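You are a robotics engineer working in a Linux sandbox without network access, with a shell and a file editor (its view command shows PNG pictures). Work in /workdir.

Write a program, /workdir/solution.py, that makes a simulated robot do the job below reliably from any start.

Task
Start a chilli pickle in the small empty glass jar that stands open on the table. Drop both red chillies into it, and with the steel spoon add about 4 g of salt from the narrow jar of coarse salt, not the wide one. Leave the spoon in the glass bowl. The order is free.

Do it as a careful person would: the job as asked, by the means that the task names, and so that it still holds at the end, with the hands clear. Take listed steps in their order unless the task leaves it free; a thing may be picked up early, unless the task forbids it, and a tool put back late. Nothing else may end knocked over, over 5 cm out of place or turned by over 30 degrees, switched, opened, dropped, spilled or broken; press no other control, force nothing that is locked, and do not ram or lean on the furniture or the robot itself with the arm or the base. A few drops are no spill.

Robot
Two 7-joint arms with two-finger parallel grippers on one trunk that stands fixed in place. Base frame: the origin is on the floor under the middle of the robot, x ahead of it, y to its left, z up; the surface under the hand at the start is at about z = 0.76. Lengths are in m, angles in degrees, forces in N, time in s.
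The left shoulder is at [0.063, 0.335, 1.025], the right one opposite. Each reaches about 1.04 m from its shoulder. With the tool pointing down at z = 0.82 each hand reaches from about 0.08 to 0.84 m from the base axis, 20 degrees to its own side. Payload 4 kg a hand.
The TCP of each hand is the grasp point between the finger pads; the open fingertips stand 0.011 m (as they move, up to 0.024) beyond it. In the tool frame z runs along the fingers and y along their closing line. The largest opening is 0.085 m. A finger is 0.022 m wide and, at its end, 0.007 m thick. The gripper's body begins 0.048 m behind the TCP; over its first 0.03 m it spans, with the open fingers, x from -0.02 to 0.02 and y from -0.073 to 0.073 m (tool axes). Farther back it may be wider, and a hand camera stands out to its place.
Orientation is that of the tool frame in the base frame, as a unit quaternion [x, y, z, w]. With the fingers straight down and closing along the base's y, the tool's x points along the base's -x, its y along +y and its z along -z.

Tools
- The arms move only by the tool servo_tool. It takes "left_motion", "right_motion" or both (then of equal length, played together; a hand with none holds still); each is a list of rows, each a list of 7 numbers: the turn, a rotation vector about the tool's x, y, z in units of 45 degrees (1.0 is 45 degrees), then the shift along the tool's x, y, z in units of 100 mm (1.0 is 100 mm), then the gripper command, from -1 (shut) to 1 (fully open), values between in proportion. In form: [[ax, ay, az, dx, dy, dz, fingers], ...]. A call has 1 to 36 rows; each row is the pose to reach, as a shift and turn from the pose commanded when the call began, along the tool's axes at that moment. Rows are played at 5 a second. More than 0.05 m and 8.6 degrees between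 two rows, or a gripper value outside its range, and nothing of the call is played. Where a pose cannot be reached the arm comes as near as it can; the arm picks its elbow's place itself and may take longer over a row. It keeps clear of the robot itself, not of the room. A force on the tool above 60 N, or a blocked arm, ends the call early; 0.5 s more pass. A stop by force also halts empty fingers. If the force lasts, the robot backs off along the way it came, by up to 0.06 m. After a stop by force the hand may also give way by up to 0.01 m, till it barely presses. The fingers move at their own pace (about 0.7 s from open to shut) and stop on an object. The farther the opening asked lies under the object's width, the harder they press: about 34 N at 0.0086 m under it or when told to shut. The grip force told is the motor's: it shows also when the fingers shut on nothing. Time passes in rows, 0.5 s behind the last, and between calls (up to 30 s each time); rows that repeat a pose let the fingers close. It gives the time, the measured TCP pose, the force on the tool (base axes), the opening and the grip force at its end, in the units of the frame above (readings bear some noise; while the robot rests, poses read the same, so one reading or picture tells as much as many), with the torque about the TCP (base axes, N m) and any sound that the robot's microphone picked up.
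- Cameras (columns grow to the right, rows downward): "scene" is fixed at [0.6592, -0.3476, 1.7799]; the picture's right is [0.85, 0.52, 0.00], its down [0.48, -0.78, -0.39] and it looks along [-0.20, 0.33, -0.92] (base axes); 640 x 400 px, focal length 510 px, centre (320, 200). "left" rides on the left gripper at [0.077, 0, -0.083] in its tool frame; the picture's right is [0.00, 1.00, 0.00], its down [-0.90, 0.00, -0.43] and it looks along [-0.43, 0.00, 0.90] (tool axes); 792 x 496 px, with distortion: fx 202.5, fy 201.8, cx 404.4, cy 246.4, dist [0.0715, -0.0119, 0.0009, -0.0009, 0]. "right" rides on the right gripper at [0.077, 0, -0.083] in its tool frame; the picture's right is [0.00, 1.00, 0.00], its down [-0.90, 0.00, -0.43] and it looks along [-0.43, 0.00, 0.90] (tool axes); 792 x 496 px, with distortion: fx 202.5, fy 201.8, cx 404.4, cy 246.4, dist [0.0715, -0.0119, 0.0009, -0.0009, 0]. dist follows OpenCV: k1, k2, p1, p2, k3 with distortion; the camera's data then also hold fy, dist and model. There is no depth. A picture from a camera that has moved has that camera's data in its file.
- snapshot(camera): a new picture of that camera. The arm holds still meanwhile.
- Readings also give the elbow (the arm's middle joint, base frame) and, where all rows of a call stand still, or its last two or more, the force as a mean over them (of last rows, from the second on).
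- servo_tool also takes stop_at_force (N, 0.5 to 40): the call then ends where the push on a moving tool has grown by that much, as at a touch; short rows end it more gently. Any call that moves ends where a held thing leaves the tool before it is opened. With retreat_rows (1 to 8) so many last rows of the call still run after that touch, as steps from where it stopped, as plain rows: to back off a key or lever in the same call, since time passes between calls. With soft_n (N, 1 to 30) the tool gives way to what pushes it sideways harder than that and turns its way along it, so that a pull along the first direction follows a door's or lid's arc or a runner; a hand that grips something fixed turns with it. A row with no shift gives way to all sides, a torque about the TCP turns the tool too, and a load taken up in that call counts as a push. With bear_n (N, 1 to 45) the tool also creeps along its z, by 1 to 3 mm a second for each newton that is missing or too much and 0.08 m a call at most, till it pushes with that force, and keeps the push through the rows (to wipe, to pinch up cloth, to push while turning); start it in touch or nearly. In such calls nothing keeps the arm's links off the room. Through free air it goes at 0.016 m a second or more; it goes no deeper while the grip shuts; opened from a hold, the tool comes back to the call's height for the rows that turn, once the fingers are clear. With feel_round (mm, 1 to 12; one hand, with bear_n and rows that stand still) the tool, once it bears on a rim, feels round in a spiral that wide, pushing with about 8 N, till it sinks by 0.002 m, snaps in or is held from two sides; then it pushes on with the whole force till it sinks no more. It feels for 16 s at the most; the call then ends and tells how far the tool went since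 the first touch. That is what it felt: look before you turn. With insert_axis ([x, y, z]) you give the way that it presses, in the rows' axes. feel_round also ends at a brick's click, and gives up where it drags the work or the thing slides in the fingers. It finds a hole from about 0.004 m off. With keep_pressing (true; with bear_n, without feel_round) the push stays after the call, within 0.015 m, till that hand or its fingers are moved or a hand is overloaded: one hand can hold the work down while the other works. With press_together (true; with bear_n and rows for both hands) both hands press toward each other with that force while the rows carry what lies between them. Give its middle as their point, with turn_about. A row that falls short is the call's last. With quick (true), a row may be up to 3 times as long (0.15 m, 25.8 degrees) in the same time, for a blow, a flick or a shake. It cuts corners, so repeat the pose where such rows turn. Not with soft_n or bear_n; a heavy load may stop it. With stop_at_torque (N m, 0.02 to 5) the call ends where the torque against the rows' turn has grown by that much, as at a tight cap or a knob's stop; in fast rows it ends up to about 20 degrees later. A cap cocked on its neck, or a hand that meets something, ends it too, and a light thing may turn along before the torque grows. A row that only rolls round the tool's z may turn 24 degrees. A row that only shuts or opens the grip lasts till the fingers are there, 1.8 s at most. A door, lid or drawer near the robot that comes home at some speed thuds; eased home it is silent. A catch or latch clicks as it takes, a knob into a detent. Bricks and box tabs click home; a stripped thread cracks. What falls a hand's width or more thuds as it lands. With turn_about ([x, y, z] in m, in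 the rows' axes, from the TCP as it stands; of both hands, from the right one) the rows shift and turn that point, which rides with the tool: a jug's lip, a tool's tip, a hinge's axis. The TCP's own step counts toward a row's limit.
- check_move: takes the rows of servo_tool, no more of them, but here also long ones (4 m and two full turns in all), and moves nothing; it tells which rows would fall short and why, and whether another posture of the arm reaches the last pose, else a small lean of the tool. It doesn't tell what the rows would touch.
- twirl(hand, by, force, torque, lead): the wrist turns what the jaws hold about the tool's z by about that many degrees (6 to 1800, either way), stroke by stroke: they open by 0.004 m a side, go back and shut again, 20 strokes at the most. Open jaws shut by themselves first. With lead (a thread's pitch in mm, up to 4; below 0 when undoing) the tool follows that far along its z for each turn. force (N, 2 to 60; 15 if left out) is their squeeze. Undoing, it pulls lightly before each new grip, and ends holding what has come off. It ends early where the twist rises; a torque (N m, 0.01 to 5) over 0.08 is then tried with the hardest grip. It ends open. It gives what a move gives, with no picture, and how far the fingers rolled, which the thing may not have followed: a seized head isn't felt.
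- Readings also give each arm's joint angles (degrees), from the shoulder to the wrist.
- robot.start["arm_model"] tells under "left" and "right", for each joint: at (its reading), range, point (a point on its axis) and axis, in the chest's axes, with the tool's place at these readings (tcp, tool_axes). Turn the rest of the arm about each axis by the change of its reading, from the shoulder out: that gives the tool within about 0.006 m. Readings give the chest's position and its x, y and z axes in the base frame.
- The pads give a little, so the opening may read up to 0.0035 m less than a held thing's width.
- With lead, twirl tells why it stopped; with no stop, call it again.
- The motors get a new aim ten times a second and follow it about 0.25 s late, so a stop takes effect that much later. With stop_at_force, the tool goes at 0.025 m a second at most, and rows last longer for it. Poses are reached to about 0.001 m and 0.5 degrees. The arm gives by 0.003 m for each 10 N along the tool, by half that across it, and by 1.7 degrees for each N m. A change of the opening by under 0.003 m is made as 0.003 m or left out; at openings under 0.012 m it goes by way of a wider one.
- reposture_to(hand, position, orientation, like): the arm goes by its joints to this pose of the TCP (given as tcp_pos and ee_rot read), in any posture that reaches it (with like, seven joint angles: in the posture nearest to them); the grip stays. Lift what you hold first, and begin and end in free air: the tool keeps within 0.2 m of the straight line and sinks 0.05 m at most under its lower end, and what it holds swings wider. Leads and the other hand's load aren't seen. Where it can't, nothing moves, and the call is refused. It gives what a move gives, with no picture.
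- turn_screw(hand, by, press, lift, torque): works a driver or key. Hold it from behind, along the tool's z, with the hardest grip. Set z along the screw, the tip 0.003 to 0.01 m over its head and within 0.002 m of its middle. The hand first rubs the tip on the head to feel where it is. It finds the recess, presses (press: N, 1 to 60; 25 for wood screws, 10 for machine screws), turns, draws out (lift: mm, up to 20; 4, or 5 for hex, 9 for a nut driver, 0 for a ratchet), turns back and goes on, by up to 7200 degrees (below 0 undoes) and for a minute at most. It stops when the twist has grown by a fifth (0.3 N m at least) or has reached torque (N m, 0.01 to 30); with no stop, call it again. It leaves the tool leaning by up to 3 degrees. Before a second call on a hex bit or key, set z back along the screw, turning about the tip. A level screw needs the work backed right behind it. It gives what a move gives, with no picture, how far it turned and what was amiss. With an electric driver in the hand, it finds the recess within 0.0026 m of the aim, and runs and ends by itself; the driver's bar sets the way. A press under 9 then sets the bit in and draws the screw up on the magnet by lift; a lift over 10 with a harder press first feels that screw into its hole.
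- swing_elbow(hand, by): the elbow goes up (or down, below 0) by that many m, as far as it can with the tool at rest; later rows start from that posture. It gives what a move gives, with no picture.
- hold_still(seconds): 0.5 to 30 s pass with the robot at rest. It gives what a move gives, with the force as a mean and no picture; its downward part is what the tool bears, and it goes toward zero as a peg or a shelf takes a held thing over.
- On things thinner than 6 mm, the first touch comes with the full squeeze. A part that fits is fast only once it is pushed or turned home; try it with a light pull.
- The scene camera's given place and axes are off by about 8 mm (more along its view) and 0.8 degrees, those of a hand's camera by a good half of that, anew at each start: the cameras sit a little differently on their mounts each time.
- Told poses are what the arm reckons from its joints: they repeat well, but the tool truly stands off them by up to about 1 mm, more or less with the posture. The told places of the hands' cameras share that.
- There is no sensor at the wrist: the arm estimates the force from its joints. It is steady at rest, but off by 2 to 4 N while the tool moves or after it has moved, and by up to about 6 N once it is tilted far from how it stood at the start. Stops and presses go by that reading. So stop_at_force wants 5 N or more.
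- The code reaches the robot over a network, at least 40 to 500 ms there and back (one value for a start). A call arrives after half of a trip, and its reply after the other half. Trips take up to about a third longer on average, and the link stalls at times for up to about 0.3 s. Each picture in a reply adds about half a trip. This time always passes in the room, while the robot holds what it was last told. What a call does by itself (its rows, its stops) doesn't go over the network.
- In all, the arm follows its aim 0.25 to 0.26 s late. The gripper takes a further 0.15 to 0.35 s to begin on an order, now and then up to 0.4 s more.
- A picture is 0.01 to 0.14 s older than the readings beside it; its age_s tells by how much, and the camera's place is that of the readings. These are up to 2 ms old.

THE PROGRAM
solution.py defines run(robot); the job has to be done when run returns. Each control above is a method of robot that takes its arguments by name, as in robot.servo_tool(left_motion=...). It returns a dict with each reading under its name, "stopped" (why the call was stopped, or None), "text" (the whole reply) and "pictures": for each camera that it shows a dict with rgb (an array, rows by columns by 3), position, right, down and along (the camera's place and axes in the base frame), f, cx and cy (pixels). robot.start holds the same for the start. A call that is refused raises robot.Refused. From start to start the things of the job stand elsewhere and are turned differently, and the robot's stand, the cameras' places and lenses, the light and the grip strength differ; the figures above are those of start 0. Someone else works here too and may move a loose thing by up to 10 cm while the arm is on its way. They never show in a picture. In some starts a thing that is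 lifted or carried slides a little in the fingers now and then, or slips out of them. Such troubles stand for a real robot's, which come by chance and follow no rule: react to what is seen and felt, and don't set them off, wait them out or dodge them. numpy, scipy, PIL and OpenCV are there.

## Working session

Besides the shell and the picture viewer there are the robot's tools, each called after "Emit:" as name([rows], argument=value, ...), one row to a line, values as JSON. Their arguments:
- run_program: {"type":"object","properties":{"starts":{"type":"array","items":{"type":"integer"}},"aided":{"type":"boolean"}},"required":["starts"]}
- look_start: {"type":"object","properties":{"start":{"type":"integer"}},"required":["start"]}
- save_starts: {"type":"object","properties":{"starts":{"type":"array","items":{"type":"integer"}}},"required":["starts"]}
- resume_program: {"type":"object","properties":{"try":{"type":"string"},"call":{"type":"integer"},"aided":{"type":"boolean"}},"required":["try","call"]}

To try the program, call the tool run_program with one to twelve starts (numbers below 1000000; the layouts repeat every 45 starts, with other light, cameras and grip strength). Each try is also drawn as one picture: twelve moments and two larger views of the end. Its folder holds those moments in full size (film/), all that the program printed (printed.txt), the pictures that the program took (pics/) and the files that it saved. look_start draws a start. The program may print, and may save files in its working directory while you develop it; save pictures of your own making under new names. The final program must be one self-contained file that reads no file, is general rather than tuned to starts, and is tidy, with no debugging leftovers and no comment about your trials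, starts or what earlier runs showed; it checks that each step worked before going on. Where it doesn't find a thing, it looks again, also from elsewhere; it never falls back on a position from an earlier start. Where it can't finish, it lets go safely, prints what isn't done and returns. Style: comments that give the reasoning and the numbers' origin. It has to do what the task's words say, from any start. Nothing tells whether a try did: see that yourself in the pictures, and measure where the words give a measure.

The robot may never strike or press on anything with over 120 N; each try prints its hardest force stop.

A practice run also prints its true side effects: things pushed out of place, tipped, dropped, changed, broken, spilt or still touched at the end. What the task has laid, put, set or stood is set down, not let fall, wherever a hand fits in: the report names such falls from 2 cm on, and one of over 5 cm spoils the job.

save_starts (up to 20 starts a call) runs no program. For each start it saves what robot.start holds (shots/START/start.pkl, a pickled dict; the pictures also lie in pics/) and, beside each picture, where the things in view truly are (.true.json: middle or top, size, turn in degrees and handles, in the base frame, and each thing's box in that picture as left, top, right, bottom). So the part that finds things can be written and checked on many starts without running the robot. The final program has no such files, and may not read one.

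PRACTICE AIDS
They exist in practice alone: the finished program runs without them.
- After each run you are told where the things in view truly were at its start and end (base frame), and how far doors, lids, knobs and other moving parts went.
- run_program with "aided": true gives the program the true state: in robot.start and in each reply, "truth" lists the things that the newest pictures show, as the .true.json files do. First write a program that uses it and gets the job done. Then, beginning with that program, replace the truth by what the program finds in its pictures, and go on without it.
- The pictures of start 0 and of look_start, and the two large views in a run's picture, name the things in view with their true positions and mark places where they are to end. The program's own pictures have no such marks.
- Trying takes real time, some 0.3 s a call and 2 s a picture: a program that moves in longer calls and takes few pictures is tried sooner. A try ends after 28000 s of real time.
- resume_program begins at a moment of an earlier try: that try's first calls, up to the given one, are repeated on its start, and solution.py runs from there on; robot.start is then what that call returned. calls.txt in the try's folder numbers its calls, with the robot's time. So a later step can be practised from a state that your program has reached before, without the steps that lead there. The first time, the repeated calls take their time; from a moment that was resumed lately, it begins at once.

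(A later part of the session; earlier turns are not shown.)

```bash
cd /workdir && sed -n 58,105p src/30_arms.py; cat src/40_seeing.py src/45_spoon.py
```

```text
        wrist = goals[:, :3, 3] - hand * goals[:, :3, 2] - self.shoulder
        span = np.clip(np.linalg.norm(wrist, axis=1), 0.25, 0.73)
        q = np.zeros((len(goals), 7))
        q[:, 0] = -np.arctan2(wrist[:, 1], wrist[:, 0])
        q[:, 1] = (np.arctan2(np.hypot(wrist[:, 0], wrist[:, 1]), wrist[:, 2])
                   - np.arccos((upper ** 2 + span ** 2 - fore ** 2) / (2 * upper * span)))
        q[:, 3] = np.arccos((span ** 2 - upper ** 2 - fore ** 2) / (2 * upper * fore))
        # The three wrist joints are Euler angles about their axes as they stand at zero.
        T, _, directions = self.forward(q)
        z, y = directions[:, 4], directions[:, 5]
        y = y - z * np.sum(y * z, 1, keepdims=True)
        B = np.stack([np.cross(y, z), y, z], 2)
        rest = B.transpose(0, 2, 1) @ goals[:, :3, :3] @ T[:, :3, :3].transpose(0, 2, 1) @ B
        side = np.tile([1.0, -1.0], len(goals) // 2)
        q[:, 4] = np.arctan2(side * rest[:, 1, 2], side * rest[:, 0, 2])
        q[:, 5] = side * np.arccos(np.clip(rest[:, 2, 2], -1, 1))
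        q[:, 6] = np.arctan2(side * rest[:, 2, 1], -side * rest[:, 2, 0]) * np.sign(np.sum(z * directions[:, 6], 1))
        return self.approach(np.clip(q, *self.limits.T), goals, 6)[0]

    def strain(self, q):
        """Cost of a posture: joints near their ends, the arm nearly stretched, the elbow swung aside."""
        room = np.degrees(np.minimum(q - self.limits[:, 0], self.limits[:, 1] - q))
        stretched = np.maximum(0, 30 - np.degrees(q[..., 3])) / 20
        return np.sum((np.maximum(0, 14 - room) / 8) ** 2, -1) + stretched ** 2 + (q[..., 2] / 1.3) ** 2

    def balls(self, q, opening, load):
        """The arm, the hand and its load as balls (x, y, z, radius). The hand's are measured from
        side views: fingers, knuckles, body, the camera, the boxes beside and behind it."""
        half = opening / 2
        hand = [(0, s * y, z, r) for s in (-1, 1) for y, z, r in
                ((half + 0.004, 0.005, 0.011), (half + 0.012, -0.02, 0.014), (0.03 + 0.55 * half, -0.055, 0.02))]
        hand += [(0, 0, -0.078, 0.028), (0, 0, -0.125, 0.039), (0, 0, -0.18, 0.038), (0, 0, -0.24, 0.041),
                 (0.082, 0, -0.097, 0.026), (-0.04, 0, -0.098, 0.022),
                 (0.065, 0.025, -0.152, 0.027), (0.065, -0.025, -0.152, 0.027)]
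        hand = np.array(hand + list(load))
        T, points, _ = self.forward(q)
        centres = hand[:, :3] @ np.swapaxes(T[..., :3, :3], -1, -2) + T[..., None, :3, 3]
        shoulder, elbow, wrist = (points[..., i:i + 1, :] for i in (1, 3, 5))
        share = np.array([[0.25], [0.5], [0.75], [1.0]])
        centres = np.concatenate([centres, elbow + share * (wrist - elbow), shoulder + share * (elbow - shoulder)], -2)
        radii = np.concatenate([hand[:, 3], [0.05, 0.05, 0.05, 0.056, 0.055, 0.055, 0.055, 0.062]])
        return np.concatenate([centres, np.broadcast_to(radii[:, None], centres.shape[:-1] + (1,))], -1)


class Room:
    """What stands on the table: a height map of everything that hides the cloth, and the glass
    things, which hide nothing, as upright cylinders (x, y, radius, top)."""
    UNSEEN = TABLE + 0.125      # where the cloth was not seen, something as tall as the jars may stand


# ---------------------------------------------------------------- finding the things

# Radius and height of the dark line that each vessel's rim draws, and the radius of its body.
RIMS = {"empty jar": (0.0344, 0.878, 0.040), "salt jar": (0.0305, 0.8835, 0.0375), "glass bowl": (0.0638, 0.8114, 0.065)}
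BED = 0.797                 # height of the salt's surface in the standing jar
POD_RADIUS = 0.0045
WORKTOP = np.array([0.72, 0.0]), 0.6        # middle and half width of the part of the table that is in reach


def shade(picture):
    """Log brightness in the mix of colours in which the cloth's red and white nearly cancel,
    so that what darkens the cloth stands out."""
    return np.log(picture.rgb.astype(np.float32) + 8) @ np.float32([3.0, -1.4, -0.6])


def slid(image, rows, columns):
    """Each cell gets the value that lies so many cells on."""
    return cv2.warpAffine(image, np.float32([[1, 0, columns], [0, 1, rows]]), image.shape[::-1],
                          flags=cv2.INTER_LINEAR | cv2.WARP_INVERSE_MAP)


def ring_votes(picture, grid, radius, z):
    """For a ring round each cell: the share of it that shows as a thin dark line (0 to 1), and
    the weight of that finding, which grows with sharpness and with how much of the ring is in view."""
    points = grid.points(z)
    pixel = picture.grain(points)
    weight = (picture.shows(points) * np.minimum(1, 0.0017 / pixel) ** 2).astype(np.float32)
    flat = blur(picture.sample(blur(shade(picture), 0.5), points), 0.0011 / grid.step)
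    scale = (0.002 / grid.step) ** 2
    xx, yy, xy = (cv2.Sobel(flat, cv2.CV_32F, a, b, scale=scale / 4) for a, b in ((0, 2), (2, 0), (1, 1)))
    votes, total = np.zeros((2,) + grid.shape, np.float32)
    for c, s, _ in circle((0, 0, 0), 1, n=48).astype(np.float32):
        across = c * c * xx + 2 * c * s * xy + s * s * yy
        along = xx + yy - across
        dark = np.clip((across - np.abs(along)) / 0.08, -0.5, 1)       # clipped, so a strong edge counts no more
        votes += slid(dark * weight, c * radius / grid.step, s * radius / grid.step)
        total += slid(weight, c * radius / grid.step, s * radius / grid.step)
    return votes / 48, total / 48


def vessel_scores(pictures, name, grid, apart=()):
    """How well that vessel's rim fits round each cell: about 0.5 for the real one, under 0.25 for chance.
    It is a mean over the pictures, and a ring at another height shows in one of them at the most.
    The salt jar must also show its white salt."""
    votes, total = np.sum([ring_votes(p, grid, *RIMS[name][:2]) for p in pictures], 0)
    score, points = votes / (total + 0.25), grid.points(BED)
    if name == "salt jar":
        white = np.clip((0.5 - fused(pictures, [redness(p) for p in pictures], points)) / 0.3, 0, 1)
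        score *= 0.4 + 0.6 * blur(white, 0.01 / grid.step)
    for other in apart:
        score[np.linalg.norm(points[..., :2] - other[:2], axis=-1) < 0.06] = 0
    return score


def find_vessel(pictures, name, near, reach, apart=()):
    """The best place for that vessel's rim within reach of near, and its score."""
    grid = Grid.around(near, reach + RIMS[name][0] + 0.006, 0.001 if reach < 0.05 else 0.002)
    within = np.abs(grid.points(0)[..., :2] - near[:2]).max(-1) <= reach
    cell, best = peak(vessel_scores(pictures, name, grid, apart) * within)
    return grid.at(cell, RIMS[name][1]), best


def redness(picture):
    """How much redder than grey each pixel is, in units of the cloth's range in this picture:
    0 for its palest threads, 1 for its reddest. That takes out the camera's colour cast."""
    red = np.log(picture.rgb.astype(np.float32) + 8) @ np.float32([1, -1, 0])
    points = Grid((0.25, -0.45), (1.1, 0.4), 0.005).points(TABLE)
    cloth = picture.sample(red, points)[picture.shows(points)]
    cloth = cloth[cloth > 0.02] if np.sum(cloth > 0.02) > 500 else np.array([0.1, 0.75])
    pale, deep = np.percentile(cloth, [8, 88])
    return (red - pale) / (deep - pale)


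def fused(pictures, images, points):
    """Mean of the pictures' values at these points, with the sharper ones counting more."""
    weights = [p.shows(points) * (0.002 / p.grain(points)) ** 3 for p in pictures]
    values = [p.sample(image, points) for p, image in zip(pictures, images)]
    return np.float32(np.sum(np.multiply(weights, values), 0) / (sum(weights) + 1e-6))


def find_chillies(pictures, grid):
    """Red pods, reddest first: about 70 by 9 mm and twice as red as the cloth, which the dark spikes
    of pepper are not. Each comes as a pose on its middle, x along it; from afar they blur to 17 mm."""
    points = grid.points(TABLE + POD_RADIUS + 0.0015)
    red = blur(fused(pictures, [redness(p) for p in pictures], points), 0.001 / grid.step)
    parts = ndimage.label(cv2.morphologyEx(np.uint8(red > 1.55), cv2.MORPH_CLOSE, np.ones((3, 3))))[0]
    pods = []
    for k in 1 + np.flatnonzero(np.bincount(parts.ravel())[1:] * grid.step ** 2 > 0.00015):
        body, strength = points[parts == k], np.percentile(red[parts == k], 80)
        centre = body.mean(0)
        axis = np.linalg.svd(body - centre, full_matrices=False)[2][0]
        side = np.cross(UP, axis)
        s, t = (body - centre) @ axis, (body - centre) @ side
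        bend = np.polyfit(s, t, 2)
        length, width = np.ptp(s), 3.5 * np.std(t - np.polyval(bend, s))
        if 0.035 < length < 0.1 and width < 0.025: DEBUG('   cand', centre.round(3), 'len %.3f w %.4f str %.2f' % (length, width, strength))
        if 0.048 < length < 0.09 and width < 0.02 and strength > 1.95:
            middle = centre + bend[2] * side - 0.0015 * UP
            pods.append((strength, pose(middle, axes(UP, axis + bend[1] * side))))
    return [pod for _, pod in sorted(pods, key=lambda found: -found[0])]


def red_in_jar(picture, rim):
    """Area (square m) of chilli red within the jar's outline."""
    outline = np.vstack([circle([*rim[:2], z], 0.036, n=24) for z in (TABLE, rim[2])])
    within = cv2.fillConvexPoly(np.zeros(picture.rgb.shape[:2], np.uint8), cv2.convexHull(np.int32(picture.project(outline))), 1)
    pixel = np.linalg.norm(outline.mean(0) - picture.eye) / picture.focal[0]
    return float(np.sum(within * picture.free() * (blur(redness(picture), 0.6) > 1.55)) * pixel ** 2)


# The spoon's frame: origin at the handle's end, z along the handle, x toward the hollow side.
# Rows: distance from the end, half width, height over the handle's plane.
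# The bowl is an ellipse of 56 by 37 mm, a little narrower toward the tip.
SPOON = np.array([[0, 0, 0], [2, 3, 0], [5, 4.5, 0], [10, 5.7, 0], [18, 6.5, 0], [35, 6.5, 0], [70, 5.8, 0], [85, 4.2, 0],
                  [98, 3, -1.5], [108, 4, -4]] + [[140 + 28 * np.cos(t), 18.5 * np.sin(t) * (1 - 0.065 * np.cos(t)), -4]
                                                  for t in np.linspace(2.8, 0, 18)]) / 1000
SPOON_TIP = np.array([-0.004, 0, 0.168])
SPOON_OVERHANG = 0.0585     # of the handle beyond the glass bowl's rim, when the tip has slid to the far wall
BY_THE_FACES = pose(rotation=turn([0, 0, 1], 90))       # the right tool in the spoon's frame, its camera to the right


def spoon_outline(first, last, step=0.0035):
    """Points on the edge of that stretch of the spoon, and the directions out of it."""
    ring = np.vstack([SPOON[:, ::-1], (SPOON[:, ::-1] * [1, -1, 1])[::-1]])
    run = np.concatenate([[0], np.cumsum(np.linalg.norm(np.diff(ring, axis=0), axis=1))])
    at = np.arange(0.001, run[-1], step)
    edge, ahead = (np.column_stack([np.interp(at + d, run, c) for c in ring.T]) for d in (0, 0.001))
    out = np.cross(ahead - edge, [1, 0, 0])
    keep = (first <= edge[:, 2]) & (edge[:, 2] <= last)
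    return edge[keep], (out / np.linalg.norm(out, axis=1, keepdims=True))[keep]


def steel_features(picture):
    """Redness, log brightness, and whether the gripper is in the way."""
    return np.dstack([blur(redness(picture), 0.6), blur(np.log(picture.rgb[..., 0].astype(np.float32) + 8), 0.6),
                      picture.free().astype(np.float32)])


def outline_score(pictures, features, poses, outline, spread=0.0):
    """How well a steel shape fits at each pose, up to 1: grey inside, and either redder outside or
    a step in brightness. Steel mirrors the room, so it may be the darker or the lighter side."""
    edge, out = outline
    score, count = np.zeros((2, len(poses)))
    for p, feature in zip(pictures, features):
        reach = max(spread, 0.0005, 1.1 * np.linalg.norm(carry(poses[0], edge.mean(0)) - p.eye) / p.focal[0])
        inner, outer = (p.sample(feature, (edge + d * out) @ poses[:, :3, :3].transpose(0, 2, 1) + poses[:, None, :3, 3])
                        for d in (-min(reach, 0.003), reach))
        seen = (inner[..., 2] * outer[..., 2] > 0.99) * min(1, 0.002 / reach + spread / 0.004)
        grey = np.clip((0.55 - inner[..., 0]) / 0.4, 0, 1)
        step = np.tanh((outer[..., 0] - inner[..., 0]) / 0.4) + np.tanh(np.abs(outer[..., 1] - inner[..., 1]) / 0.5)
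        score += np.mean(seen * grey * step / 2, 1)
        count += np.mean(seen, 1)
    return score / (count + 0.15)


def climb(score, start, spread, rounds=6, tries=160):
    """Best parameters near start, by sampling ever closer round the best ones so far."""
    random = np.random.default_rng(0)
    best, spread = np.array(start, float), np.array(spread, float)
    for _ in range(rounds):
        trials = np.vstack([best, best + spread * random.standard_normal((tries, len(best)))])
        top = trials[np.argsort(-score(trials))[:tries // 12]]
        best, spread = top[:4].mean(0), 0.3 * spread + 0.8 * top.std(0)
    return best, float(score(best[None])[0])


def leaning(bowl, x):
    """Poses of a spoon that leans in the bowl, from rows of: the azimuth where it lies on the rim,
    its skew from that radius, how far it sticks out, its lift. Its tip lies 45 mm under the rim."""
    slope = np.degrees(np.arcsin(0.0452 / (SPOON_TIP[2] - np.clip(x[:, 2], 0.03, 0.1))))
    rim = np.array([bowl[0], bowl[1], 0.8157]) + RIMS["glass bowl"][0] * heading(x[:, 0], 0 * slope).T + np.outer(x[:, 3], UP)
    turns = Rotation.from_euler("ZY", np.column_stack([x[:, 0] + x[:, 1] + 180, slope]), degrees=True).as_matrix()
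    poses = np.tile(np.eye(4), (len(x), 1, 1))
    poses[:, :3, :3] = turns @ axes([1, 0, 0], UP)
    poses[:, :3, 3] = rim - x[:, 2:3] * poses[:, :3, 2]
    return poses


def find_leaning_spoon(pictures, bowl):
    features = [steel_features(p) for p in pictures]
    handle, whole = spoon_outline(0, 0.075), spoon_outline(0, 0.125)
    guesses = np.array(list(itertools.product(range(0, 360, 3), range(-30, 31, 5), (0.055, 0.065), [0])))
    guess = guesses[np.argmax(outline_score(pictures, features, leaning(bowl, guesses), handle, 0.003))]

    def score(x):
        return (outline_score(pictures, features, leaning(bowl, x), whole)
                - 0.01 * np.sum(((x[:, 2:] - [SPOON_OVERHANG, 0]) / [0.007, 0.002]) ** 2, 1))

    best, fit = climb(score, guess, [1.5, 3, 0.004, 0.0007])
    DEBUG('   spoon', best.round(4), round(fit, 2))
    return leaning(bowl, best[None])[0], fit


def held_spoon_poses(x):
    """Poses in the tool frame from rows of: the handle's end (3), its turn in the pads' plane and out of it."""
    poses = np.tile(np.eye(4), (len(x), 1, 1))
    poses[:, :3, :3], poses[:, :3, 3] = Rotation.from_euler("YX", x[:, 3:], degrees=True).as_matrix(), x[:, :3]
    return poses @ inverse(BY_THE_FACES)


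def fit_held_spoon(picture, tool, guess):
    """The spoon's pose in the hand whose tool is at that pose, from the other hand's picture, and how
    well it fits. The flat pads leave it free to slide and turn in their plane, and little else."""
    features = [steel_features(picture)]
    distance = np.linalg.norm(carry(tool @ guess, SPOON_TIP) - picture.eye)
    outline = spoon_outline(0.115, 1, 0.0015) if distance < 0.1 else spoon_outline(0.05, 1, 0.0025)
    usual = np.array([guess[0, 3], 0, guess[2, 3], np.degrees(np.arctan2(guess[0, 2], guess[2, 2])), 0])
    loose = np.array([0.002, 0.0004, 0.007, 3.5, 0.6])

    def score(x, spread=0.0):
        return (outline_score([picture], features, tool @ held_spoon_poses(x), outline, spread)
                - 0.004 * np.sum(((x - usual) / loose) ** 2, 1))

    rough, _ = climb(lambda x: score(x, 0.003), usual, loose, rounds=3, tries=500)
    rough, _ = climb(lambda x: score(x, 0.0015), rough, loose / 3, rounds=2)
    best, fit = max((climb(score, start, [0.001, 0.0003, 0.0015, 0.7, 0.4]) for start in (rough, usual)), key=lambda found: found[1])
    DEBUG('   held spoon', round(distance, 3), best.round(4), round(fit, 2), carry(held_spoon_poses(best[None])[0], SPOON_TIP).round(4))
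    return held_spoon_poses(best[None])[0], fit
```

```bash
cd /workdir && cat src/47_jar.py src/48_salt.py src/60_job.py
```

```text
# The salt jar's frame: origin in the middle of its mouth, z up its axis, x away from the hand.
JAR_HEIGHT = 0.1225
# Seen from the hand that holds it, the glass draws dark lines along the rim, the far side of the
# neck's foot and the near side of the shoulder. Rows: radius, depth under the rim, from and to (degrees).
JAR_LINES = ((0.0303, 0, -180, 180), (0.029, 0.0145, -80, 80), (0.0362, 0.027, 125, 235))
JAR_RIM_EDGES = ((0.0313, 0, -180, 180), (0.028, 0, -180, 180))


def held_jar_poses(x):
    """Poses in the tool frame from rows of: the mouth (3) and the axis' lean back toward the hand."""
    poses = np.tile(np.eye(4), (len(x), 1, 1))
    poses[:, :3, :3] = Rotation.from_euler("Y", x[:, 3], degrees=True).as_matrix() @ axes([1, 0, 0], [0, 0, 1])
    poses[:, :3, 3] = x[:, :3]
    return poses


def fit_held_jar(picture, guess):
    """The jar's pose in the hand, from that hand's own picture, and how well it fits (up to 1)."""
    grey = np.log(picture.rgb.astype(np.float32).mean(2) + 10)
    dark = np.tanh((blur(grey, 6) - blur(grey, 1.8)) / 0.25)
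    slope = np.dstack([cv2.Sobel(blur(grey, 1), cv2.CV_32F, a, b, scale=1 / 8) for a, b in ((1, 0), (0, 1))])

    def arcs(x, rows, ahead=0.0):
        points = np.array([r * heading(np.linspace(a, b, 48) + ahead, np.zeros(48)).T - d * UP for r, d, a, b in rows])
        poses = (picture.tool @ held_jar_poses(x))[:, None]
        return points @ poses[..., :3, :3].swapaxes(-1, -2) + poses[..., None, :3, 3]

    def lines(x):
        return picture.sample(dark, arcs(x, JAR_LINES)).mean((1, 2))

    def edges(x):
        points = arcs(x, JAR_RIM_EDGES)
        run = picture.project(arcs(x, JAR_RIM_EDGES, 1.0)) - picture.project(points)
        run /= np.linalg.norm(run, axis=-1, keepdims=True)
        g = picture.sample(slope, points)
        across, along = np.abs(g[..., 0] * run[..., 1] - g[..., 1] * run[..., 0]), np.abs(np.sum(g * run, -1))
        return np.tanh((across - 2 * along) / 0.12).mean((1, 2))

    # A jar that slides turns about the pads, which lie at the TCP, and moves along its axis or out of them.
    lean = np.degrees(np.arctan2(-guess[2, 2], guess[0, 2]))
    trials = np.array([[*turn([0, 1, 0], more) @ (guess[:3, 3] + up * guess[:3, 2] + out * guess[:3, 0]), lean + more]
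                       for more in np.arange(-16, 16.1, 1) for up in np.arange(-0.022, 0.0101, 0.001)
                       for out in np.arange(-0.006, 0.0061, 0.002)])
    starts, rough = [[*guess[:3, 3], lean]], lines(trials)
    for _ in range(6):
        starts.append(trials[np.argmax(rough)])
        rough[np.all(np.abs(trials - starts[-1]) < [0.0015, 1, 0.0015, 2.5], 1)] = -1

    def score(x):
        return (edges(x) + lines(x)) / 2

    fits = [climb(score, start, [0.0007, 0.0007, 0.0007, 1.2], tries=120) for start in starts]
    fits = [climb(score, start, [0.0005, 0.0003, 0.0005, 1.0], tries=120) for start, _ in fits]
    best, fit = max(fits, key=lambda found: found[1])
    DEBUG('   held jar', best.round(4), round(fit, 2), [round(f, 2) for _, f in fits])
    return held_jar_poses(best[None])[0], fit


JAR_FLOOR = 0.768           # height of the grains on the floor of the standing jar


def disc(diameter):
    return cv2.getStructuringElement(cv2.MORPH_ELLIPSE, (diameter, diameter))


def salt_in_jar(picture, bare, rim):
    """Grams on the jar's floor, from two pictures from above, one of them taken while it was bare. So
    little salt lies in one layer, and is what has grown brighter in green and blue, where the cloth is dark."""
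    grid = Grid.around(rim, 0.05, 0.00025)
    points = grid.points(TABLE)
    scale = (picture.eye[2] - JAR_FLOOR) / (picture.eye[2] - TABLE)
    floor = np.linalg.norm((picture.eye + scale * (points - picture.eye) - rim)[..., :2], axis=-1) < 0.0368
    now, then = (blur(p.sample(np.float32(p.rgb[..., 1:].mean(2)), points), 0.8) + 8 for p in (picture, bare))

    def misfit(shift):
        change = np.log(now / slid(then, *shift).clip(1))[floor]
        return np.mean(np.minimum(np.abs(change - np.median(change)), 0.1))

    then = slid(then, *min(itertools.product(range(-5, 6), repeat=2), key=misfit)).clip(1)
    # The cloth between the grains tells how the light has changed.
    change = np.log(now / then)
    light = np.median(change[floor])
    for _ in range(2):
        cloth = np.float32(floor & (cv2.dilate(np.uint8(np.abs(change - light) > 0.1), disc(5)) == 0))
        light = blur(change * cloth, 24) / (blur(cloth, 24) + 1e-9)
    then, brighter = then * np.exp(light), floor & (change - light > 0.1)
    # However blurred, a grain ends halfway between its own white and the cloth; its shaded facets
    # lie further out, at 0.3 of the way.
    white = cv2.dilate(now * brighter, disc(13))
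    salt = cv2.morphologyEx(np.uint8(brighter & (now - then > 0.3 * (white - then))), cv2.MORPH_CLOSE, disc(3))
    parts, count = ndimage.label(cv2.morphologyEx(salt, cv2.MORPH_OPEN, disc(5)))
    if not count:
        return 0.0
    peaks = ndimage.maximum(now, parts, np.arange(1, count + 1))
    grains = np.isin(parts, 1 + np.flatnonzero(peaks > 0.75 * np.percentile(now[parts > 0], 95)))
    if DEBUG: picture.mask, picture.points = np.uint8(grains), points
    # A small grain of 0.08 g covers 10.5 square mm, a big one of 0.33 g 43.
    return float(0.0076 * grains.sum() * (1000 * grid.step * scale) ** 2)


def salt_on_spoon(picture, spoon, heaped):
    """Grams in the spoon's bowl, from close by, good to about a fifth. Bare steel is smooth but for
    one long highlight; only among grains do edges run two ways at once."""
    cell = 0.2
    middle = carry(spoon, (-0.005, 0, 0.148))
    facing = axes(middle - picture.eye, spoon[:3, 2])
    points = middle + (np.moveaxis(np.indices((260, 220)), 0, -1) - [130, 110]) @ facing[:, :2].T * cell / 1000
    outline = np.zeros(picture.rgb.shape[:2], np.uint8)
    cv2.fillPoly(outline, [np.int32(np.rint(picture.project(carry(spoon, spoon_outline(0.12, 1, 0.001)[0]))))], 1)
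    bowl = picture.sample(outline, points)
    inner = np.float32(cv2.erode(bowl, disc(13)))
    a, b = np.gradient(blur(np.log(picture.sample(picture.rgb.astype(np.float32).mean(2), points) + 70), 1.8))
    size = np.hypot(a, b)
    noise = np.percentile(np.abs(a - blur(a, 6))[40:110, 60:160], 60)       # the bowl's rear half is mostly bare
    a, b = (np.clip((size - 3 * noise - 0.001) / 0.006, 0, 1) * g / (size + 1e-9) * inner for g in (a, b))
    aa, bb, ab = (blur(g, 4.5) / (blur(inner, 4.5) + 1e-3) for g in (a * a, b * b, a * b))
    corners = (aa + bb) / 2 - np.hypot((aa - bb) / 2, ab)
    salt = ndimage.binary_fill_holes(cv2.morphologyEx(np.uint8(corners > 0.06) * bowl, cv2.MORPH_CLOSE, disc(15)))
    salt = cv2.erode(np.uint8(salt) | 1 - bowl, disc(7)) & bowl
    area = salt.sum() * cell ** 2
    if DEBUG: picture.mask, picture.points, picture.area = salt, points, area
    # The heap grows higher as it grows wider: 430 square mm weigh 5.2 g as scooped, 3.6 g once tipped level.
    return float(0.0041 * area + (1.87e-5 if heaped else 1.0e-5) * area ** 2)


# ---------------------------------------------------------------- handling and looking

# Where the hands look from: position, azimuth and dip of the tool. The camera looks 25 degrees lower.
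VIEWS = (("left", (0.48, 0.27, 1.04), -8, 56), ("right", (0.46, -0.22, 1.04), 15, 56),
         ("right", (0.68, -0.17, 1.02), 20, 42), ("left", (0.78, 0.25, 1.02), -12, 42))
MORE_VIEWS = (("left", (0.72, 0.45, 1.04), 20, 42), ("right", (0.70, -0.45, 1.04), -15, 42),
              ("right", (0.55, -0.10, 1.06), 35, 65), ("left", (0.55, 0.10, 1.06), -35, 65))
NEAR_VIEWS = (("right", (0.42, -0.28, 1.05), 0, 70), ("left", (0.42, 0.08, 1.05), -20, 70))
REST = {"left": pose((0.52, 0.33, 1.05), axes(heading(0, 50), UP)),
        "right": pose((0.57, -0.28, 1.05), axes(heading(58, 15), UP))}


class Slipped(Exception):
    """A thing has left the fingers, or was never between them."""


def back(T, distance):
    return shifted(T, -distance * T[:3, 2])


class Worker(Hands):
    """Knows where the vessels stand and what the hands hold, and keeps checking both."""

    def __init__(self, robot):
        super().__init__(robot)
        self.pictures = [self.picture(h, robot.start) for h in HANDS]
        self.places = {}                        # middle of each vessel's rim
        self.trails = {}                        # places that a jar has been seen at since salt was poured or set down in it
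        self.held = {h: None for h in HANDS}
        self.in_hand = {}                       # pose of the held thing in the tool frame
        self.bulk = {}                          # balls round it, in its own frame
        self.width = {}                         # opening that the fingers read on it
        self.on_spoon = 0.0                     # grams of salt

    def go(self, hand, *poses, **options):
        arrived = self.move(hand, *poses, **options)
        self.feel(hand, arrived)
        if not arrived:
            raise GiveUp("the %s hand was stopped (%s)" % (hand, self.stop))

    def go_best(self, hand, options, opening=None, make_room=True, **more):
        """Where there is no way, the other hand may be what bars it."""
        try:
            index = self.reach(hand, options, None if self.held[hand] else opening, **more)
        except GiveUp as reason:
            DEBUG('   BARRED', hand, reason, self.stop)
            self.feel(hand, False)
            if not make_room or gap(self.aim[OTHER[hand]], REST[OTHER[hand]])[0] < 0.01:
                raise
            self.rest(OTHER[hand], make_room=False)
            return self.go_best(hand, options, opening, False, **more)
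        self.feel(hand, True)
        return index

    def feel(self, hand, arrived):
        """Fingers that have lost their thing shut further."""
        if self.held[hand] and not arrived:
            self.now = self.robot.hold_still(seconds=1.0)
        for h in HANDS:
            if self.held[h] and (self.opening(h) < 0.35 * self.width[h] or h == hand and "left the tool" in (self.stop or "")):
                name = self.held[h]
                self.release(h, self.width[h] + 0.02)
                raise Slipped("the %s slipped out of the %s hand" % (name, h))

    def grasp(self, hand, name, widths, in_hand, balls):
        """Shuts the fingers; balls (x, y, z, radius) give the thing's bulk in its own frame."""
        before, width = self.opening(hand), self.fingers(hand, 0.0)
        DEBUG('   grasp', hand, name, width, self.now[hand + '_finger_force'], self.now[hand + '_contact_force'], self.now['time_s'])
        if not widths[0] <= width <= widths[1]:
            self.fingers(hand, before)
            self.go(hand, back(self.aim[hand], 0.06), step=0.02)
            raise Slipped("the %s hand did not get hold of the %s" % (hand, name))
        self.held[hand], self.width[hand], self.bulk[hand] = name, width, balls
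        self.hold(hand, in_hand)

    def hold(self, hand, in_hand):
        self.in_hand[hand] = in_hand
        self.load[hand] = [(*carry(in_hand, ball[:3]), ball[3]) for ball in self.bulk[hand]]

    def release(self, hand, opening):
        self.held[hand], self.load[hand] = None, []
        self.fingers(hand, opening)

    def holding(self, hand, thing):
        """The tool pose that has the held thing at this pose."""
        return thing @ inverse(self.in_hand[hand])

    def rise(self, hand):
        """Straight up, till the hand is over the jars; at full stretch it has to draw in, too."""
        here = self.aim[hand]
        if here[2, 3] < 0.95:
            inward = unit((self.arms[hand].shoulder - here[:3, 3]) * [1, 1, 0])
            ends = [shifted(here, (0.96 - here[2, 3]) * UP + more * inward) for more in (0, 0.03, 0.08)]
            short = self.arms[hand].follow(np.tile(self.joints(hand), (3, 1)), [line(here, end) for end in ends])[1].max(1)
            self.go(hand, ends[int(np.argmin(np.maximum(short, 0.002)))], step=0.025)

    def rest(self, hand, make_room=True):
        """Aside and high up. A hand that would spill salt on the way stays where it is."""
        if self.held[hand] != "salt jar" and not (self.held[hand] == "spoon" and self.on_spoon):
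            self.rise(hand)
            self.go_best(hand, [(0, [REST[hand] @ BY_THE_FACES if self.held[hand] == "spoon" else REST[hand]])], 0.085, make_room)

    def insist(self, step):
        """A step starts from what it sees and holds, so after a mishap it is simply begun again:
        up to eight times after a slip, twice after anything else."""
        patience = 8
        while True:
            try:
                return step()
            except (Slipped, GiveUp, self.robot.Refused) as mishap:
                DEBUG('MISHAP', mishap, self.now['time_s'], self.stop, [self.tool(h)[:3, 3].round(3) for h in HANDS])
                patience -= 1 if isinstance(mishap, Slipped) else 3
                if patience < 0:
                    raise GiveUp(mishap)
                print("Trying again: %s." % mishap)

    def look_from(self, views):
        """Pictures from those of the views that a free hand can get to."""
        pictures = []
        for hand, position, azimuth, dip in views:
            options = [(100 * more, [pose(position + more * UP, axes(heading(azimuth, dip), UP))]) for more in (0, 0.05)]
            if not self.held[hand] and self.rank(hand, options, 0.085, HANDS):
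                self.go_best(hand, options, opening=0.085)
                pictures.append(self.picture(hand))
        return pictures

    def note(self, name, place):
        self.places[name] = place
        self.trails.get(name, []).append(place)
        self.room.glass[name] = (place[0], place[1], RIMS[name][2], RIMS[name][1] + 0.001)
        self.room.clear(place, RIMS[name][2] + 0.03)

    def place(self, name):
        if name not in self.places:
            raise GiveUp("the %s was not found" % name)
        return self.places[name]

    def survey(self):
        """Looks over the table, sets the cameras right and finds the three vessels."""
        for views in (VIEWS, MORE_VIEWS):
            self.pictures += self.look_from(views)
            calibrate(self.pictures[-8:], self.mounts)
            self.room.survey(self.pictures)
            for name in ("salt jar", "glass bowl", "empty jar"):
                others = [place for other, place in self.places.items() if other != name]
                place, score = find_vessel(self.pictures, name, *WORKTOP, others)
                DEBUG(name, place.round(4), round(score, 2))
                if score > 0.27:
                    self.note(name, place)
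            if len(self.places) == 3:
                return

    def view(self, hand):
        """A picture in which what the hand holds is known to hide the room."""
        picture = self.picture(hand)
        picture.cover = [(*carry(picture.tool, ball[:3]), ball[3]) for ball in self.load[hand]]
        return picture

    def still_there(self, name, hand, blind=False):
        """Checks a vessel's place and makes it more exact. One that is off may be on the move, so two
        looks have to agree, less closely if it keeps moving. A faint rim only counts where it is
        expected, and the flatter the view, the fainter it may be; blind says that this view is known
        to show none. Returns the last picture, or None if the vessel is gone."""
        for tolerance in (0.004, 0.006, 0.01, 0.015):
            picture, last = self.view(hand), self.places[name]
            place, score = find_vessel([picture], name, last, 0.012)
            DEBUG('   check', name, place.round(4), (place - last).round(4), round(score, 2), 'dip', round(dip_of(last - picture.eye)), TRUTH(name))
            if score < 0.45:        # the foot of a jar's neck, 15 mm from its rim, scores up to that much
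                further, better = find_vessel([picture], name, last, 0.045)
                DEBUG('   wider', further.round(4), round(better, 2))
                if better > max(0.36, score + 0.1):
                    place, score = further, better
            if score < 0.3:
                needed = np.interp(dip_of(last - picture.eye), (25, 45), (0.16, 0.22))
                return picture if blind or find_vessel([picture], name, last, 0.003)[1] > needed else None
            self.note(name, place)
            if np.linalg.norm(place - last) < tolerance:
                return picture
        return None

    def find_again(self, name, hand):
        """A vessel is not where it was: it may have been moved by up to 0.1 m. The hand goes to the spots
        that show that patch best, and does not turn, so that it spills nothing. One picture can mistake
        a ring at another height for the rim; two from 9 cm apart cannot. They must agree to 4 mm, or to
        24 mm where both show the rim plainly, for a jar that is still moving."""
        self.rise(hand)
        last, picture = self.places[name], self.view(hand)
        others = [place for other, place in self.places.items() if other != name and other in self.room.glass]
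        offsets = np.arange(-0.36, 0.37, 0.04)
        spots = np.array([[last[0] + x, last[1] + y, z] for x in offsets for y in offsets for z in (0.98, 1.04, 1.10)])
        patch = np.vstack([circle(last, radius, n=12) for radius in (0.04, 0.09, 0.13)]) - (spots - picture.tool[:3, 3])[:, None]
        merit = np.mean(picture.shows(patch) * np.minimum(1, 0.0015 / picture.grain(patch)) ** 2, 1)
        merit -= 0.4 * np.linalg.norm(spots - picture.tool[:3, 3], axis=1)
        grid = Grid.around(last, 0.28, 0.002)
        before = np.zeros(grid.shape)
        away = np.linalg.norm(grid.points(last[2]) - last, axis=-1)
        for reach in (0, 0.13, 0.13, 0.21, 0.21):
            order = np.argsort(-merit)[:120]
            ways = [line(self.aim[hand], pose(spot, self.aim[hand][:3, :3]), 0.025) for spot in spots[order]]
            postures = self.arms[hand].follow(np.tile(self.joints(hand), (len(ways), 1)), ways)
            best = int(np.argmin(self.costs(hand, *postures, self.opening(hand), (name,)) / 100 - merit[order]))
            if self.can(hand, ways[best][-1:], (name,)):
                self.go(hand, ways[best][-1], step=0.025)
            merit[np.linalg.norm(spots - spots[order[best]], axis=1) < 0.09] = -1
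            picture = self.view(hand)
            scores = vessel_scores([picture], name, grid, others)
            close, loose = (np.minimum(scores, ndimage.maximum_filter(before, cells)) for cells in (5, 25))
            cell, score = peak(np.maximum(close, loose - 0.2) * (away < reach))
            DEBUG('   again', name, grid.at(cell, 0).round(4), round(score, 2), TRUTH(name))
            if score > 0.24:
                return self.note(name, find_vessel([picture], name, grid.at(cell, 0), 0.008)[0])
            before = np.maximum(before, scores)
        raise GiveUp("the %s is not to be seen" % name)

    def come_to(self, hand, name, options_for, closer=0, **more):
        """Goes to the first pose of the best option for that vessel, and on by so many more, and makes
        sure at both that the vessel has not been moved meanwhile. Returns the option's index and the
        last picture."""
        blind = False
        for _ in range(4):
            index = self.go_best(hand, options_for(self.place(name)), **more)
            picture = self.still_there(name, hand, blind)
            if picture and closer:
                self.go(hand, *options_for(self.places[name])[index][1][1:closer + 1], step=0.02, swing=5)
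                picture = self.still_there(name, hand, blind)
            if picture:
                return index, picture
            missed = self.places[name]
            self.find_again(name, hand)
            blind = np.linalg.norm(self.places[name] - missed) < 0.005
        raise GiveUp("the %s does not stay in its place" % name)

    def look_at(self, hand, name, aside=0, dip=50):
        """A picture of that vessel from about 0.2 m, seen so far aside of the way that the arm reaches."""
        def options(place):
            toward = azimuth_of(place - self.arms[hand].shoulder) + aside
            return [(abs(more) / 20 + far * 10 + steeper / 5, [pose(place - far * z, axes(z, UP))])
                    for more in (0, -20, 20) for steeper in (0, 20) for far in (0.2, 0.26)
                    for z in [heading(toward + more, dip + steeper)]]

        return self.come_to(hand, name, options, opening=0.085)[1]
```

```bash
cd /workdir && sed -n 1,260p src/70_salt.py
```

```text
# ---------------------------------------------------------------- the salt

SALT_WANTED = 4.0
SPOON_BALLS = [(0, 0, z, 0.008) for z in (0.06, 0.08, 0.1)] + [(-0.004, 0, z, 0.017) for z in (0.128, 0.153)]
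JAR_TILT = 75               # the salt heaps at about 45 degrees, so it gathers at the low wall and stays in
JAR_ROLL = 50               # about the jar's axis, which brings the left camera over its mouth
UPRIGHT, DRAWN_BACK, JUST_SHORT, OVER_SPOON = range(4)      # the jar's poses at the place of scooping
SHOW = (0.018, 0.006, -10)  # where in the salt jar's mouth the spoon is shown to the left camera
GRAMS_PER_DEPTH = 500       # each mm that the spoon goes further into the heap loads half a gram


def spoon_at(place, azimuth, dip, roll=0.0):
    """Pose of the spoon with its tip at that place."""
    R = axes(heading(azimuth, dip), UP) @ turn([0, 0, 1], roll)
    return pose(place - R @ SPOON_TIP, R)


def spoon_in_jar(jar, depth, low, slant, roll=0.0):
    """Pose of the spoon in the tilted jar: its tip so deep under the rim and so far from the axis
    toward the low wall, its handle steeper than the axis by slant."""
    axis = jar[:3, 2]
    down = -unit(UP - axis * axis[2])
    return spoon_at(jar[:3, 3] - depth * axis + low * down, azimuth_of(-axis), dip_of(-axis) + slant, roll)


def from_behind(spoon):
    """The right hand looks with its camera on top, rolls, and takes the handle's last 40 mm by its flat
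    faces. It closes 2 mm high and 1.5 degrees flatter, so it lifts the spoon and doesn't lever it on the rim."""
    in_line = spoon @ pose((0.002, 0, 0.017), turn([0, 1, 0], 1.5))
    grip = in_line @ BY_THE_FACES
    return [shifted(back(in_line, 0.075), 0.02 * UP), back(grip, 0.05), grip, shifted(back(grip, 0.01), 0.09 * UP)]


class Salter(Worker):
    """The salt lies 90 mm down in a jar with a mouth of 56 mm, where a spoon can't be levelled. So the
    left hand tilts that jar toward the spoon in the right hand."""

    def __init__(self, robot):
        super().__init__(robot)
        self.salt = 0.0             # grams in the pickle jar
        self.spooned = 0.0          # grams that were seen on the spoon on their way there
        self.bare = None            # picture of its floor without salt and its place then; () if none was to be had
        self.heap = 0.0655          # depth under the tilted jar's rim at which the spoon meets salt
        self.home = None            # pose in which the salt jar stood
        self.slide = np.zeros(3)    # from there to where it left the table
        self.station = None         # its poses for scooping
        self.jar_fit = 0.34         # least score at which the jar is taken as seen in the hand
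        self.spoon = None           # pose of the spoon in the glass bowl, as long as that is known

    # -- the spoon

    def see_spoon(self, pictures):
        spoon, fit = find_leaning_spoon(pictures, self.place("glass bowl"))
        self.spoon = spoon if fit > 0.22 else None
        for along in (0, 0.03) * (fit > 0.22):
            self.room.clear(carry(spoon, (0, 0, along)), 0.035)
        return self.spoon is not None

    def look_for_spoon(self):
        """The free hands look into the glass bowl, then again from elsewhere."""
        for hand in HANDS:
            self.rise(hand)
        for more, dip in ((0, 50), (35, 35)):
            pictures = []
            for hand in (h for h in HANDS if not self.held[h]):
                pictures.append(self.look_at(hand, "glass bowl", more * (1 if hand == "right" else -1), dip))
                if self.see_spoon(pictures):
                    return
                self.rest(hand)
        raise GiveUp("the spoon is not to be seen in the glass bowl")

    def spoon_still_there(self, hand):
        """A last look before the fingers go to the handle."""
        picture = self.still_there("glass bowl", hand)
        if not picture:
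            self.spoon = None
            self.find_again("glass bowl", hand)
        return bool(picture) and self.see_spoon([picture])

    def turn_spoon(self, turns):
        """The left hand pinches the handle from above and turns the spoon round in its bowl by one
        of these (penalty, degrees)."""
        def keys(by, dip, side, swing):
            outward = azimuth_of(-self.spoon[:3, 2])
            z = heading(outward, dip)
            grip = pose(carry(self.spoon, (0, 0, 0.029)) - 0.014 * z, axes(z, side * heading(outward, dip - 90)))
            steps = np.linspace(0, by, 1 + int(np.ceil(abs(by) / swing)))
            arc = [swung(shifted(grip, 0.012 * UP), self.places["glass bowl"], UP, step) for step in steps]
            view = shifted(back(grip, 0.08), 0.02 * UP - 0.07 * heading(outward) * (side > 0))     # the bowl clear of the fingers
            return [view, back(grip, 0.06), grip, *arc, shifted(arc[-1], -0.0115 * UP), shifted(back(arc[-1], 0.05), 0.04 * UP)]

        ways = [(penalty + abs(dip - 70) / 10 + (side < 0), (by, dip, side))
                for penalty, by in turns for dip in (50, 60, 70, 85, 105) for side in (1, -1)]
        index = self.go_best("left", [(p, keys(*way, 30)) for p, way in ways], opening=0.085, skip=("glass bowl",))
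        planned = self.spoon
        if not self.spoon_still_there("left") or gap(planned, self.spoon)[0] > 0.025:
            return
        _, over, grip, *arc, down, away = keys(*ways[index][1], 7.5)
        spoon, self.spoon = self.spoon, None
        self.go("left", over, opening=0.036, step=0.015)
        self.go("left", grip, step=0.015)
        self.grasp("left", "spoon", (0.009, 0.016), inverse(grip) @ spoon, [])
        self.go("left", arc[0], step=0.006)
        self.go("left", *arc[1:], swing=8)
        self.go("left", down, step=0.004)
        self.release("left", 0.036)
        self.go("left", away)
        self.spoon = swung(spoon, self.places["glass bowl"], UP, ways[index][1][0])

    def take_spoon(self):
        """The scoop needs the spoon in line with the right hand. Where its handle points away from
        that hand, the left one turns it first."""
        for _ in range(7):
            if self.spoon is None:
                self.look_for_spoon()
            bowl = self.places["glass bowl"]
            off = wrap(azimuth_of(self.arms["right"].shoulder - bowl) - azimuth_of(-self.spoon[:3, 2]))
            turns = [0] + [wrap(off + more) for more in range(-45, 46, 15)]
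            options = [(abs(wrap(by - off)) / 15, from_behind(swung(self.spoon, bowl, UP, by))) for by in turns]
            ranked = self.rank("right", options, 0.036, ("glass bowl", "left"))
            if not ranked:
                raise GiveUp("the right hand cannot get at the spoon")
            costs = {turns[index]: cost for cost, index, _ in ranked[::-1]}
            if costs.get(0, np.inf) > ranked[0][0] + 8:
                good = sorted(costs, key=costs.get)[:3]
                whole = [(costs[by] + abs(by + more) / 90, by + more) for by in good for more in (0, -360 * np.sign(by))]
                partly = [(30 + abs(by) * (1 - part) / 4, part * by) for _, by in whole[:2] for part in (0.35, 0.6)]
                self.make_way("right", bowl)
                self.turn_spoon(whole + partly)
                continue
            self.make_way("left", bowl)
            planned = self.spoon
            self.go_best("right", [(0, from_behind(planned))], opening=0.036, skip=("glass bowl",))
            if self.spoon_still_there("right") and gap(planned, self.spoon)[0] < 0.025:
                spoon, self.spoon = self.spoon, None
                _, near, grip, up = from_behind(spoon)
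                self.go("right", near, grip, step=0.015, swing=8.2)
                self.grasp("right", "spoon", (0.0008, 0.004), pose((0, 0, -0.017)) @ inverse(BY_THE_FACES), SPOON_BALLS)
                self.on_spoon = 0.0
                return self.go("right", up, step=0.02)
        raise GiveUp("the spoon could not be taken")

    def make_way(self, hand, place):
        if np.linalg.norm(self.aim[hand][:3, 3] - place) < 0.27 and gap(self.aim[hand], REST[hand])[0] > 0.01:
            self.rest(hand)

    def see_held_spoon(self, picture):
        """The handle slides and turns between the pads now and then. Returns whether they still have
        25 mm of it, and it still lies along them."""
        for more in (0, 12, -12, 24, -24):
            guess = swung(self.in_hand["right"], np.array([0, 0, 0.01]), [0, 1, 0], more)
            seen, fit = fit_held_spoon(picture, self.tool("right"), guess)
            if fit > (0.3 if more else 0.22):
                self.hold("right", seen)
                break
        held = self.in_hand["right"]
        return held[2, 3] < 0 and abs(carry(held, (0, 0, 0.025))[0]) < 0.009 and held[2, 2] > np.cos(np.radians(13))

    def show_spoon(self):
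        """The right camera cannot see the spoon past its own finger, so the free left hand looks at it."""
        self.rise("right")
        self.go_best("right", [(0, [self.holding("right", spoon_at(np.array([0.64, 0.03, 1.0]), 75, 5))])])
        self.rise("left")
        return all([self.see_held_spoon(picture) for picture in self.look_from([("left", (0.60, 0.04, 1.07), -10, 45)])])

    def lay_spoon_down(self):
        """Leans the spoon in the glass bowl, 1 mm over where it will rest and with its tip 4 mm short of
        the far wall, so that it doesn't push the bowl."""
        def options(bowl):
            toward = azimuth_of(self.arms["right"].shoulder - bowl)
            rests = leaning(bowl, np.array([[toward + more, 0, SPOON_OVERHANG + 0.004, 0.001] for more in range(-45, 46, 15)]))
            grips = [self.holding("right", rest) for rest in rests]
            return [(abs(k - 3), [shifted(back(grip, 0.01), 0.09 * UP), shifted(grip, 0.015 * UP), grip, back(grip, 0.055),
                                  from_behind(rest)[0]]) for k, (grip, rest) in enumerate(zip(grips, rests))]

        self.show_spoon()
        self.rest("left")
        index, _ = self.come_to("right", "glass bowl", options, skip=("glass bowl",))
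        _, near, grip, *away = options(self.places["glass bowl"])[index][1]
        self.go("right", near, step=0.02)
        self.go("right", grip, step=0.005)
        self.release("right", 0.036)
        self.go("right", *away, step=0.025, swing=8.2)
        self.spoon_still_there("right")

    # -- the salt jar

    def slide_for(self, rim, azimuth):
        """Beyond 0.9 m the shoulder can barely lift the full jar, so that is first drawn in along the
        table. None where something stands in the way."""
        ray = (rim - self.arms["left"].shoulder) * [1, 1, 0]
        slide = -max(0, np.linalg.norm(ray) - 0.895) / (unit(ray) @ heading(azimuth)) * heading(azimuth)
        foot = np.array([[[*(rim + slide)[:2], TABLE + 0.04, 0.04]]])
        return None if slide.any() and self.room.crowding(foot, 0.005, ("salt jar",)).max() > 0 else slide

    def take_salt_jar(self):
        """From the side and low down, near its centre of mass, where the 3.5 N of its weight cannot
        turn it between the pads. The palm stays just clear of the glass. Where it can, the hand comes
        from a little higher, where its camera sees the rim against the salt."""
        def options(rim):
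            toward = azimuth_of(rim - self.arms["left"].shoulder)
            found = []
            for more, dip, rise in itertools.product(range(-60, 61, 12), (20, 26), (0.0, 0.05)):
                short, slide = 0.002 if dip == 20 else 0.0055, self.slide_for(rim, toward + more)
                grip = pose([*rim[:2], TABLE + 0.052] - short * heading(toward + more), axes(heading(toward + more, dip), UP))
                drawn = shifted(grip, 0.002 * UP + (0 if slide is None else slide))
                held = inverse(pose([*rim[:2], TABLE + JAR_HEIGHT], axes(UP, grip[:3, 2]))) @ grip
                found.append((abs(more) / 25 + (dip - 20) / 2 - rise * 40 + 20 * (slide is None),
                              [shifted(back(grip, 0.095), (0.015 + rise) * UP), shifted(back(grip, 0.055), rise / 2 * UP),
                               grip, drawn, shifted(drawn, 0.14 * UP), *[jar @ held for jar in self.station_at(0.62, 0.18, 0)]]))
            return found

        self.rise("left")
        index, _ = self.come_to("left", "salt jar", options, closer=1, opening=0.085, skip=("salt jar",))
        _, near, grip, drawn, up, *_ = options(self.places["salt jar"])[index][1]
        self.go("left", near, grip, step=0.015)
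        self.home = pose([*self.places["salt jar"][:2], TABLE + JAR_HEIGHT], axes(UP, grip[:3, 2]))
        self.slide = (drawn - grip)[:3, 3] * [1, 1, 0]
        self.grasp("left", "salt jar", (0.069, 0.079), inverse(grip) @ self.home, [(0, 0, -0.085, 0.04), (0, 0, -0.03, 0.04)])
        self.station = None
        self.room.glass.pop("salt jar", None)
        self.go("left", *line(grip, drawn, 0.012), up, step=0.02)

    def see_held_jar(self):
        """Whether the jar shows where it should be in the hand. In poor light the score is lower
        throughout, so the same low score is not doubted twice."""
        seen, fit = fit_held_jar(self.picture("left"), self.in_hand["left"])
        if fit < self.jar_fit or abs(self.opening("left") - self.width["left"]) > 0.004:
            self.jar_fit = min(self.jar_fit, max(0.85 * fit, 0.24))
            return False
        self.hold("left", seen)
        return True

    def jar_sits_well(self):
        """A jar that has slid far would lead the spoon's handle against the left camera."""
        if not self.see_held_jar():
            return False
        camera = carry(inverse(self.in_hand["left"]), (0.077, 0, -0.083))
        DEBUG('   camera in jar frame', camera.round(4))
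        return camera[0] < -0.035 and camera[2] < 0.05

    def jar_stage(self):
        return int(np.argmin([np.dot(gap(self.aim["left"], self.holding("left", jar)), (1, 0.003)) for jar in self.station]))

    def move_jar(self, stage):
        """Along the station's poses, from the one that the jar is nearest to."""
        keys, now = [self.holding("left", jar) for jar in self.station], self.jar_stage()
        way = keys[now + 1:stage + 1] if stage > now else keys[stage:now][::-1]
        self.go("left", *way or [keys[stage]], step=0.02, swing=6)

    def part_hands(self):
        """The jar draws back from the spoon, which first comes to the middle of its mouth."""
        if self.held["left"] and self.station and self.jar_stage() > DRAWN_BACK:
            if self.held["right"] and gap(self.aim["right"], *self.in_jar(self.station[-1], SHOW))[0] > 0.005:
                self.go("right", *self.in_jar(self.station[-1], SHOW), step=0.01, swing=5)
            self.move_jar(DRAWN_BACK)

    def put_salt_jar_back(self):
```

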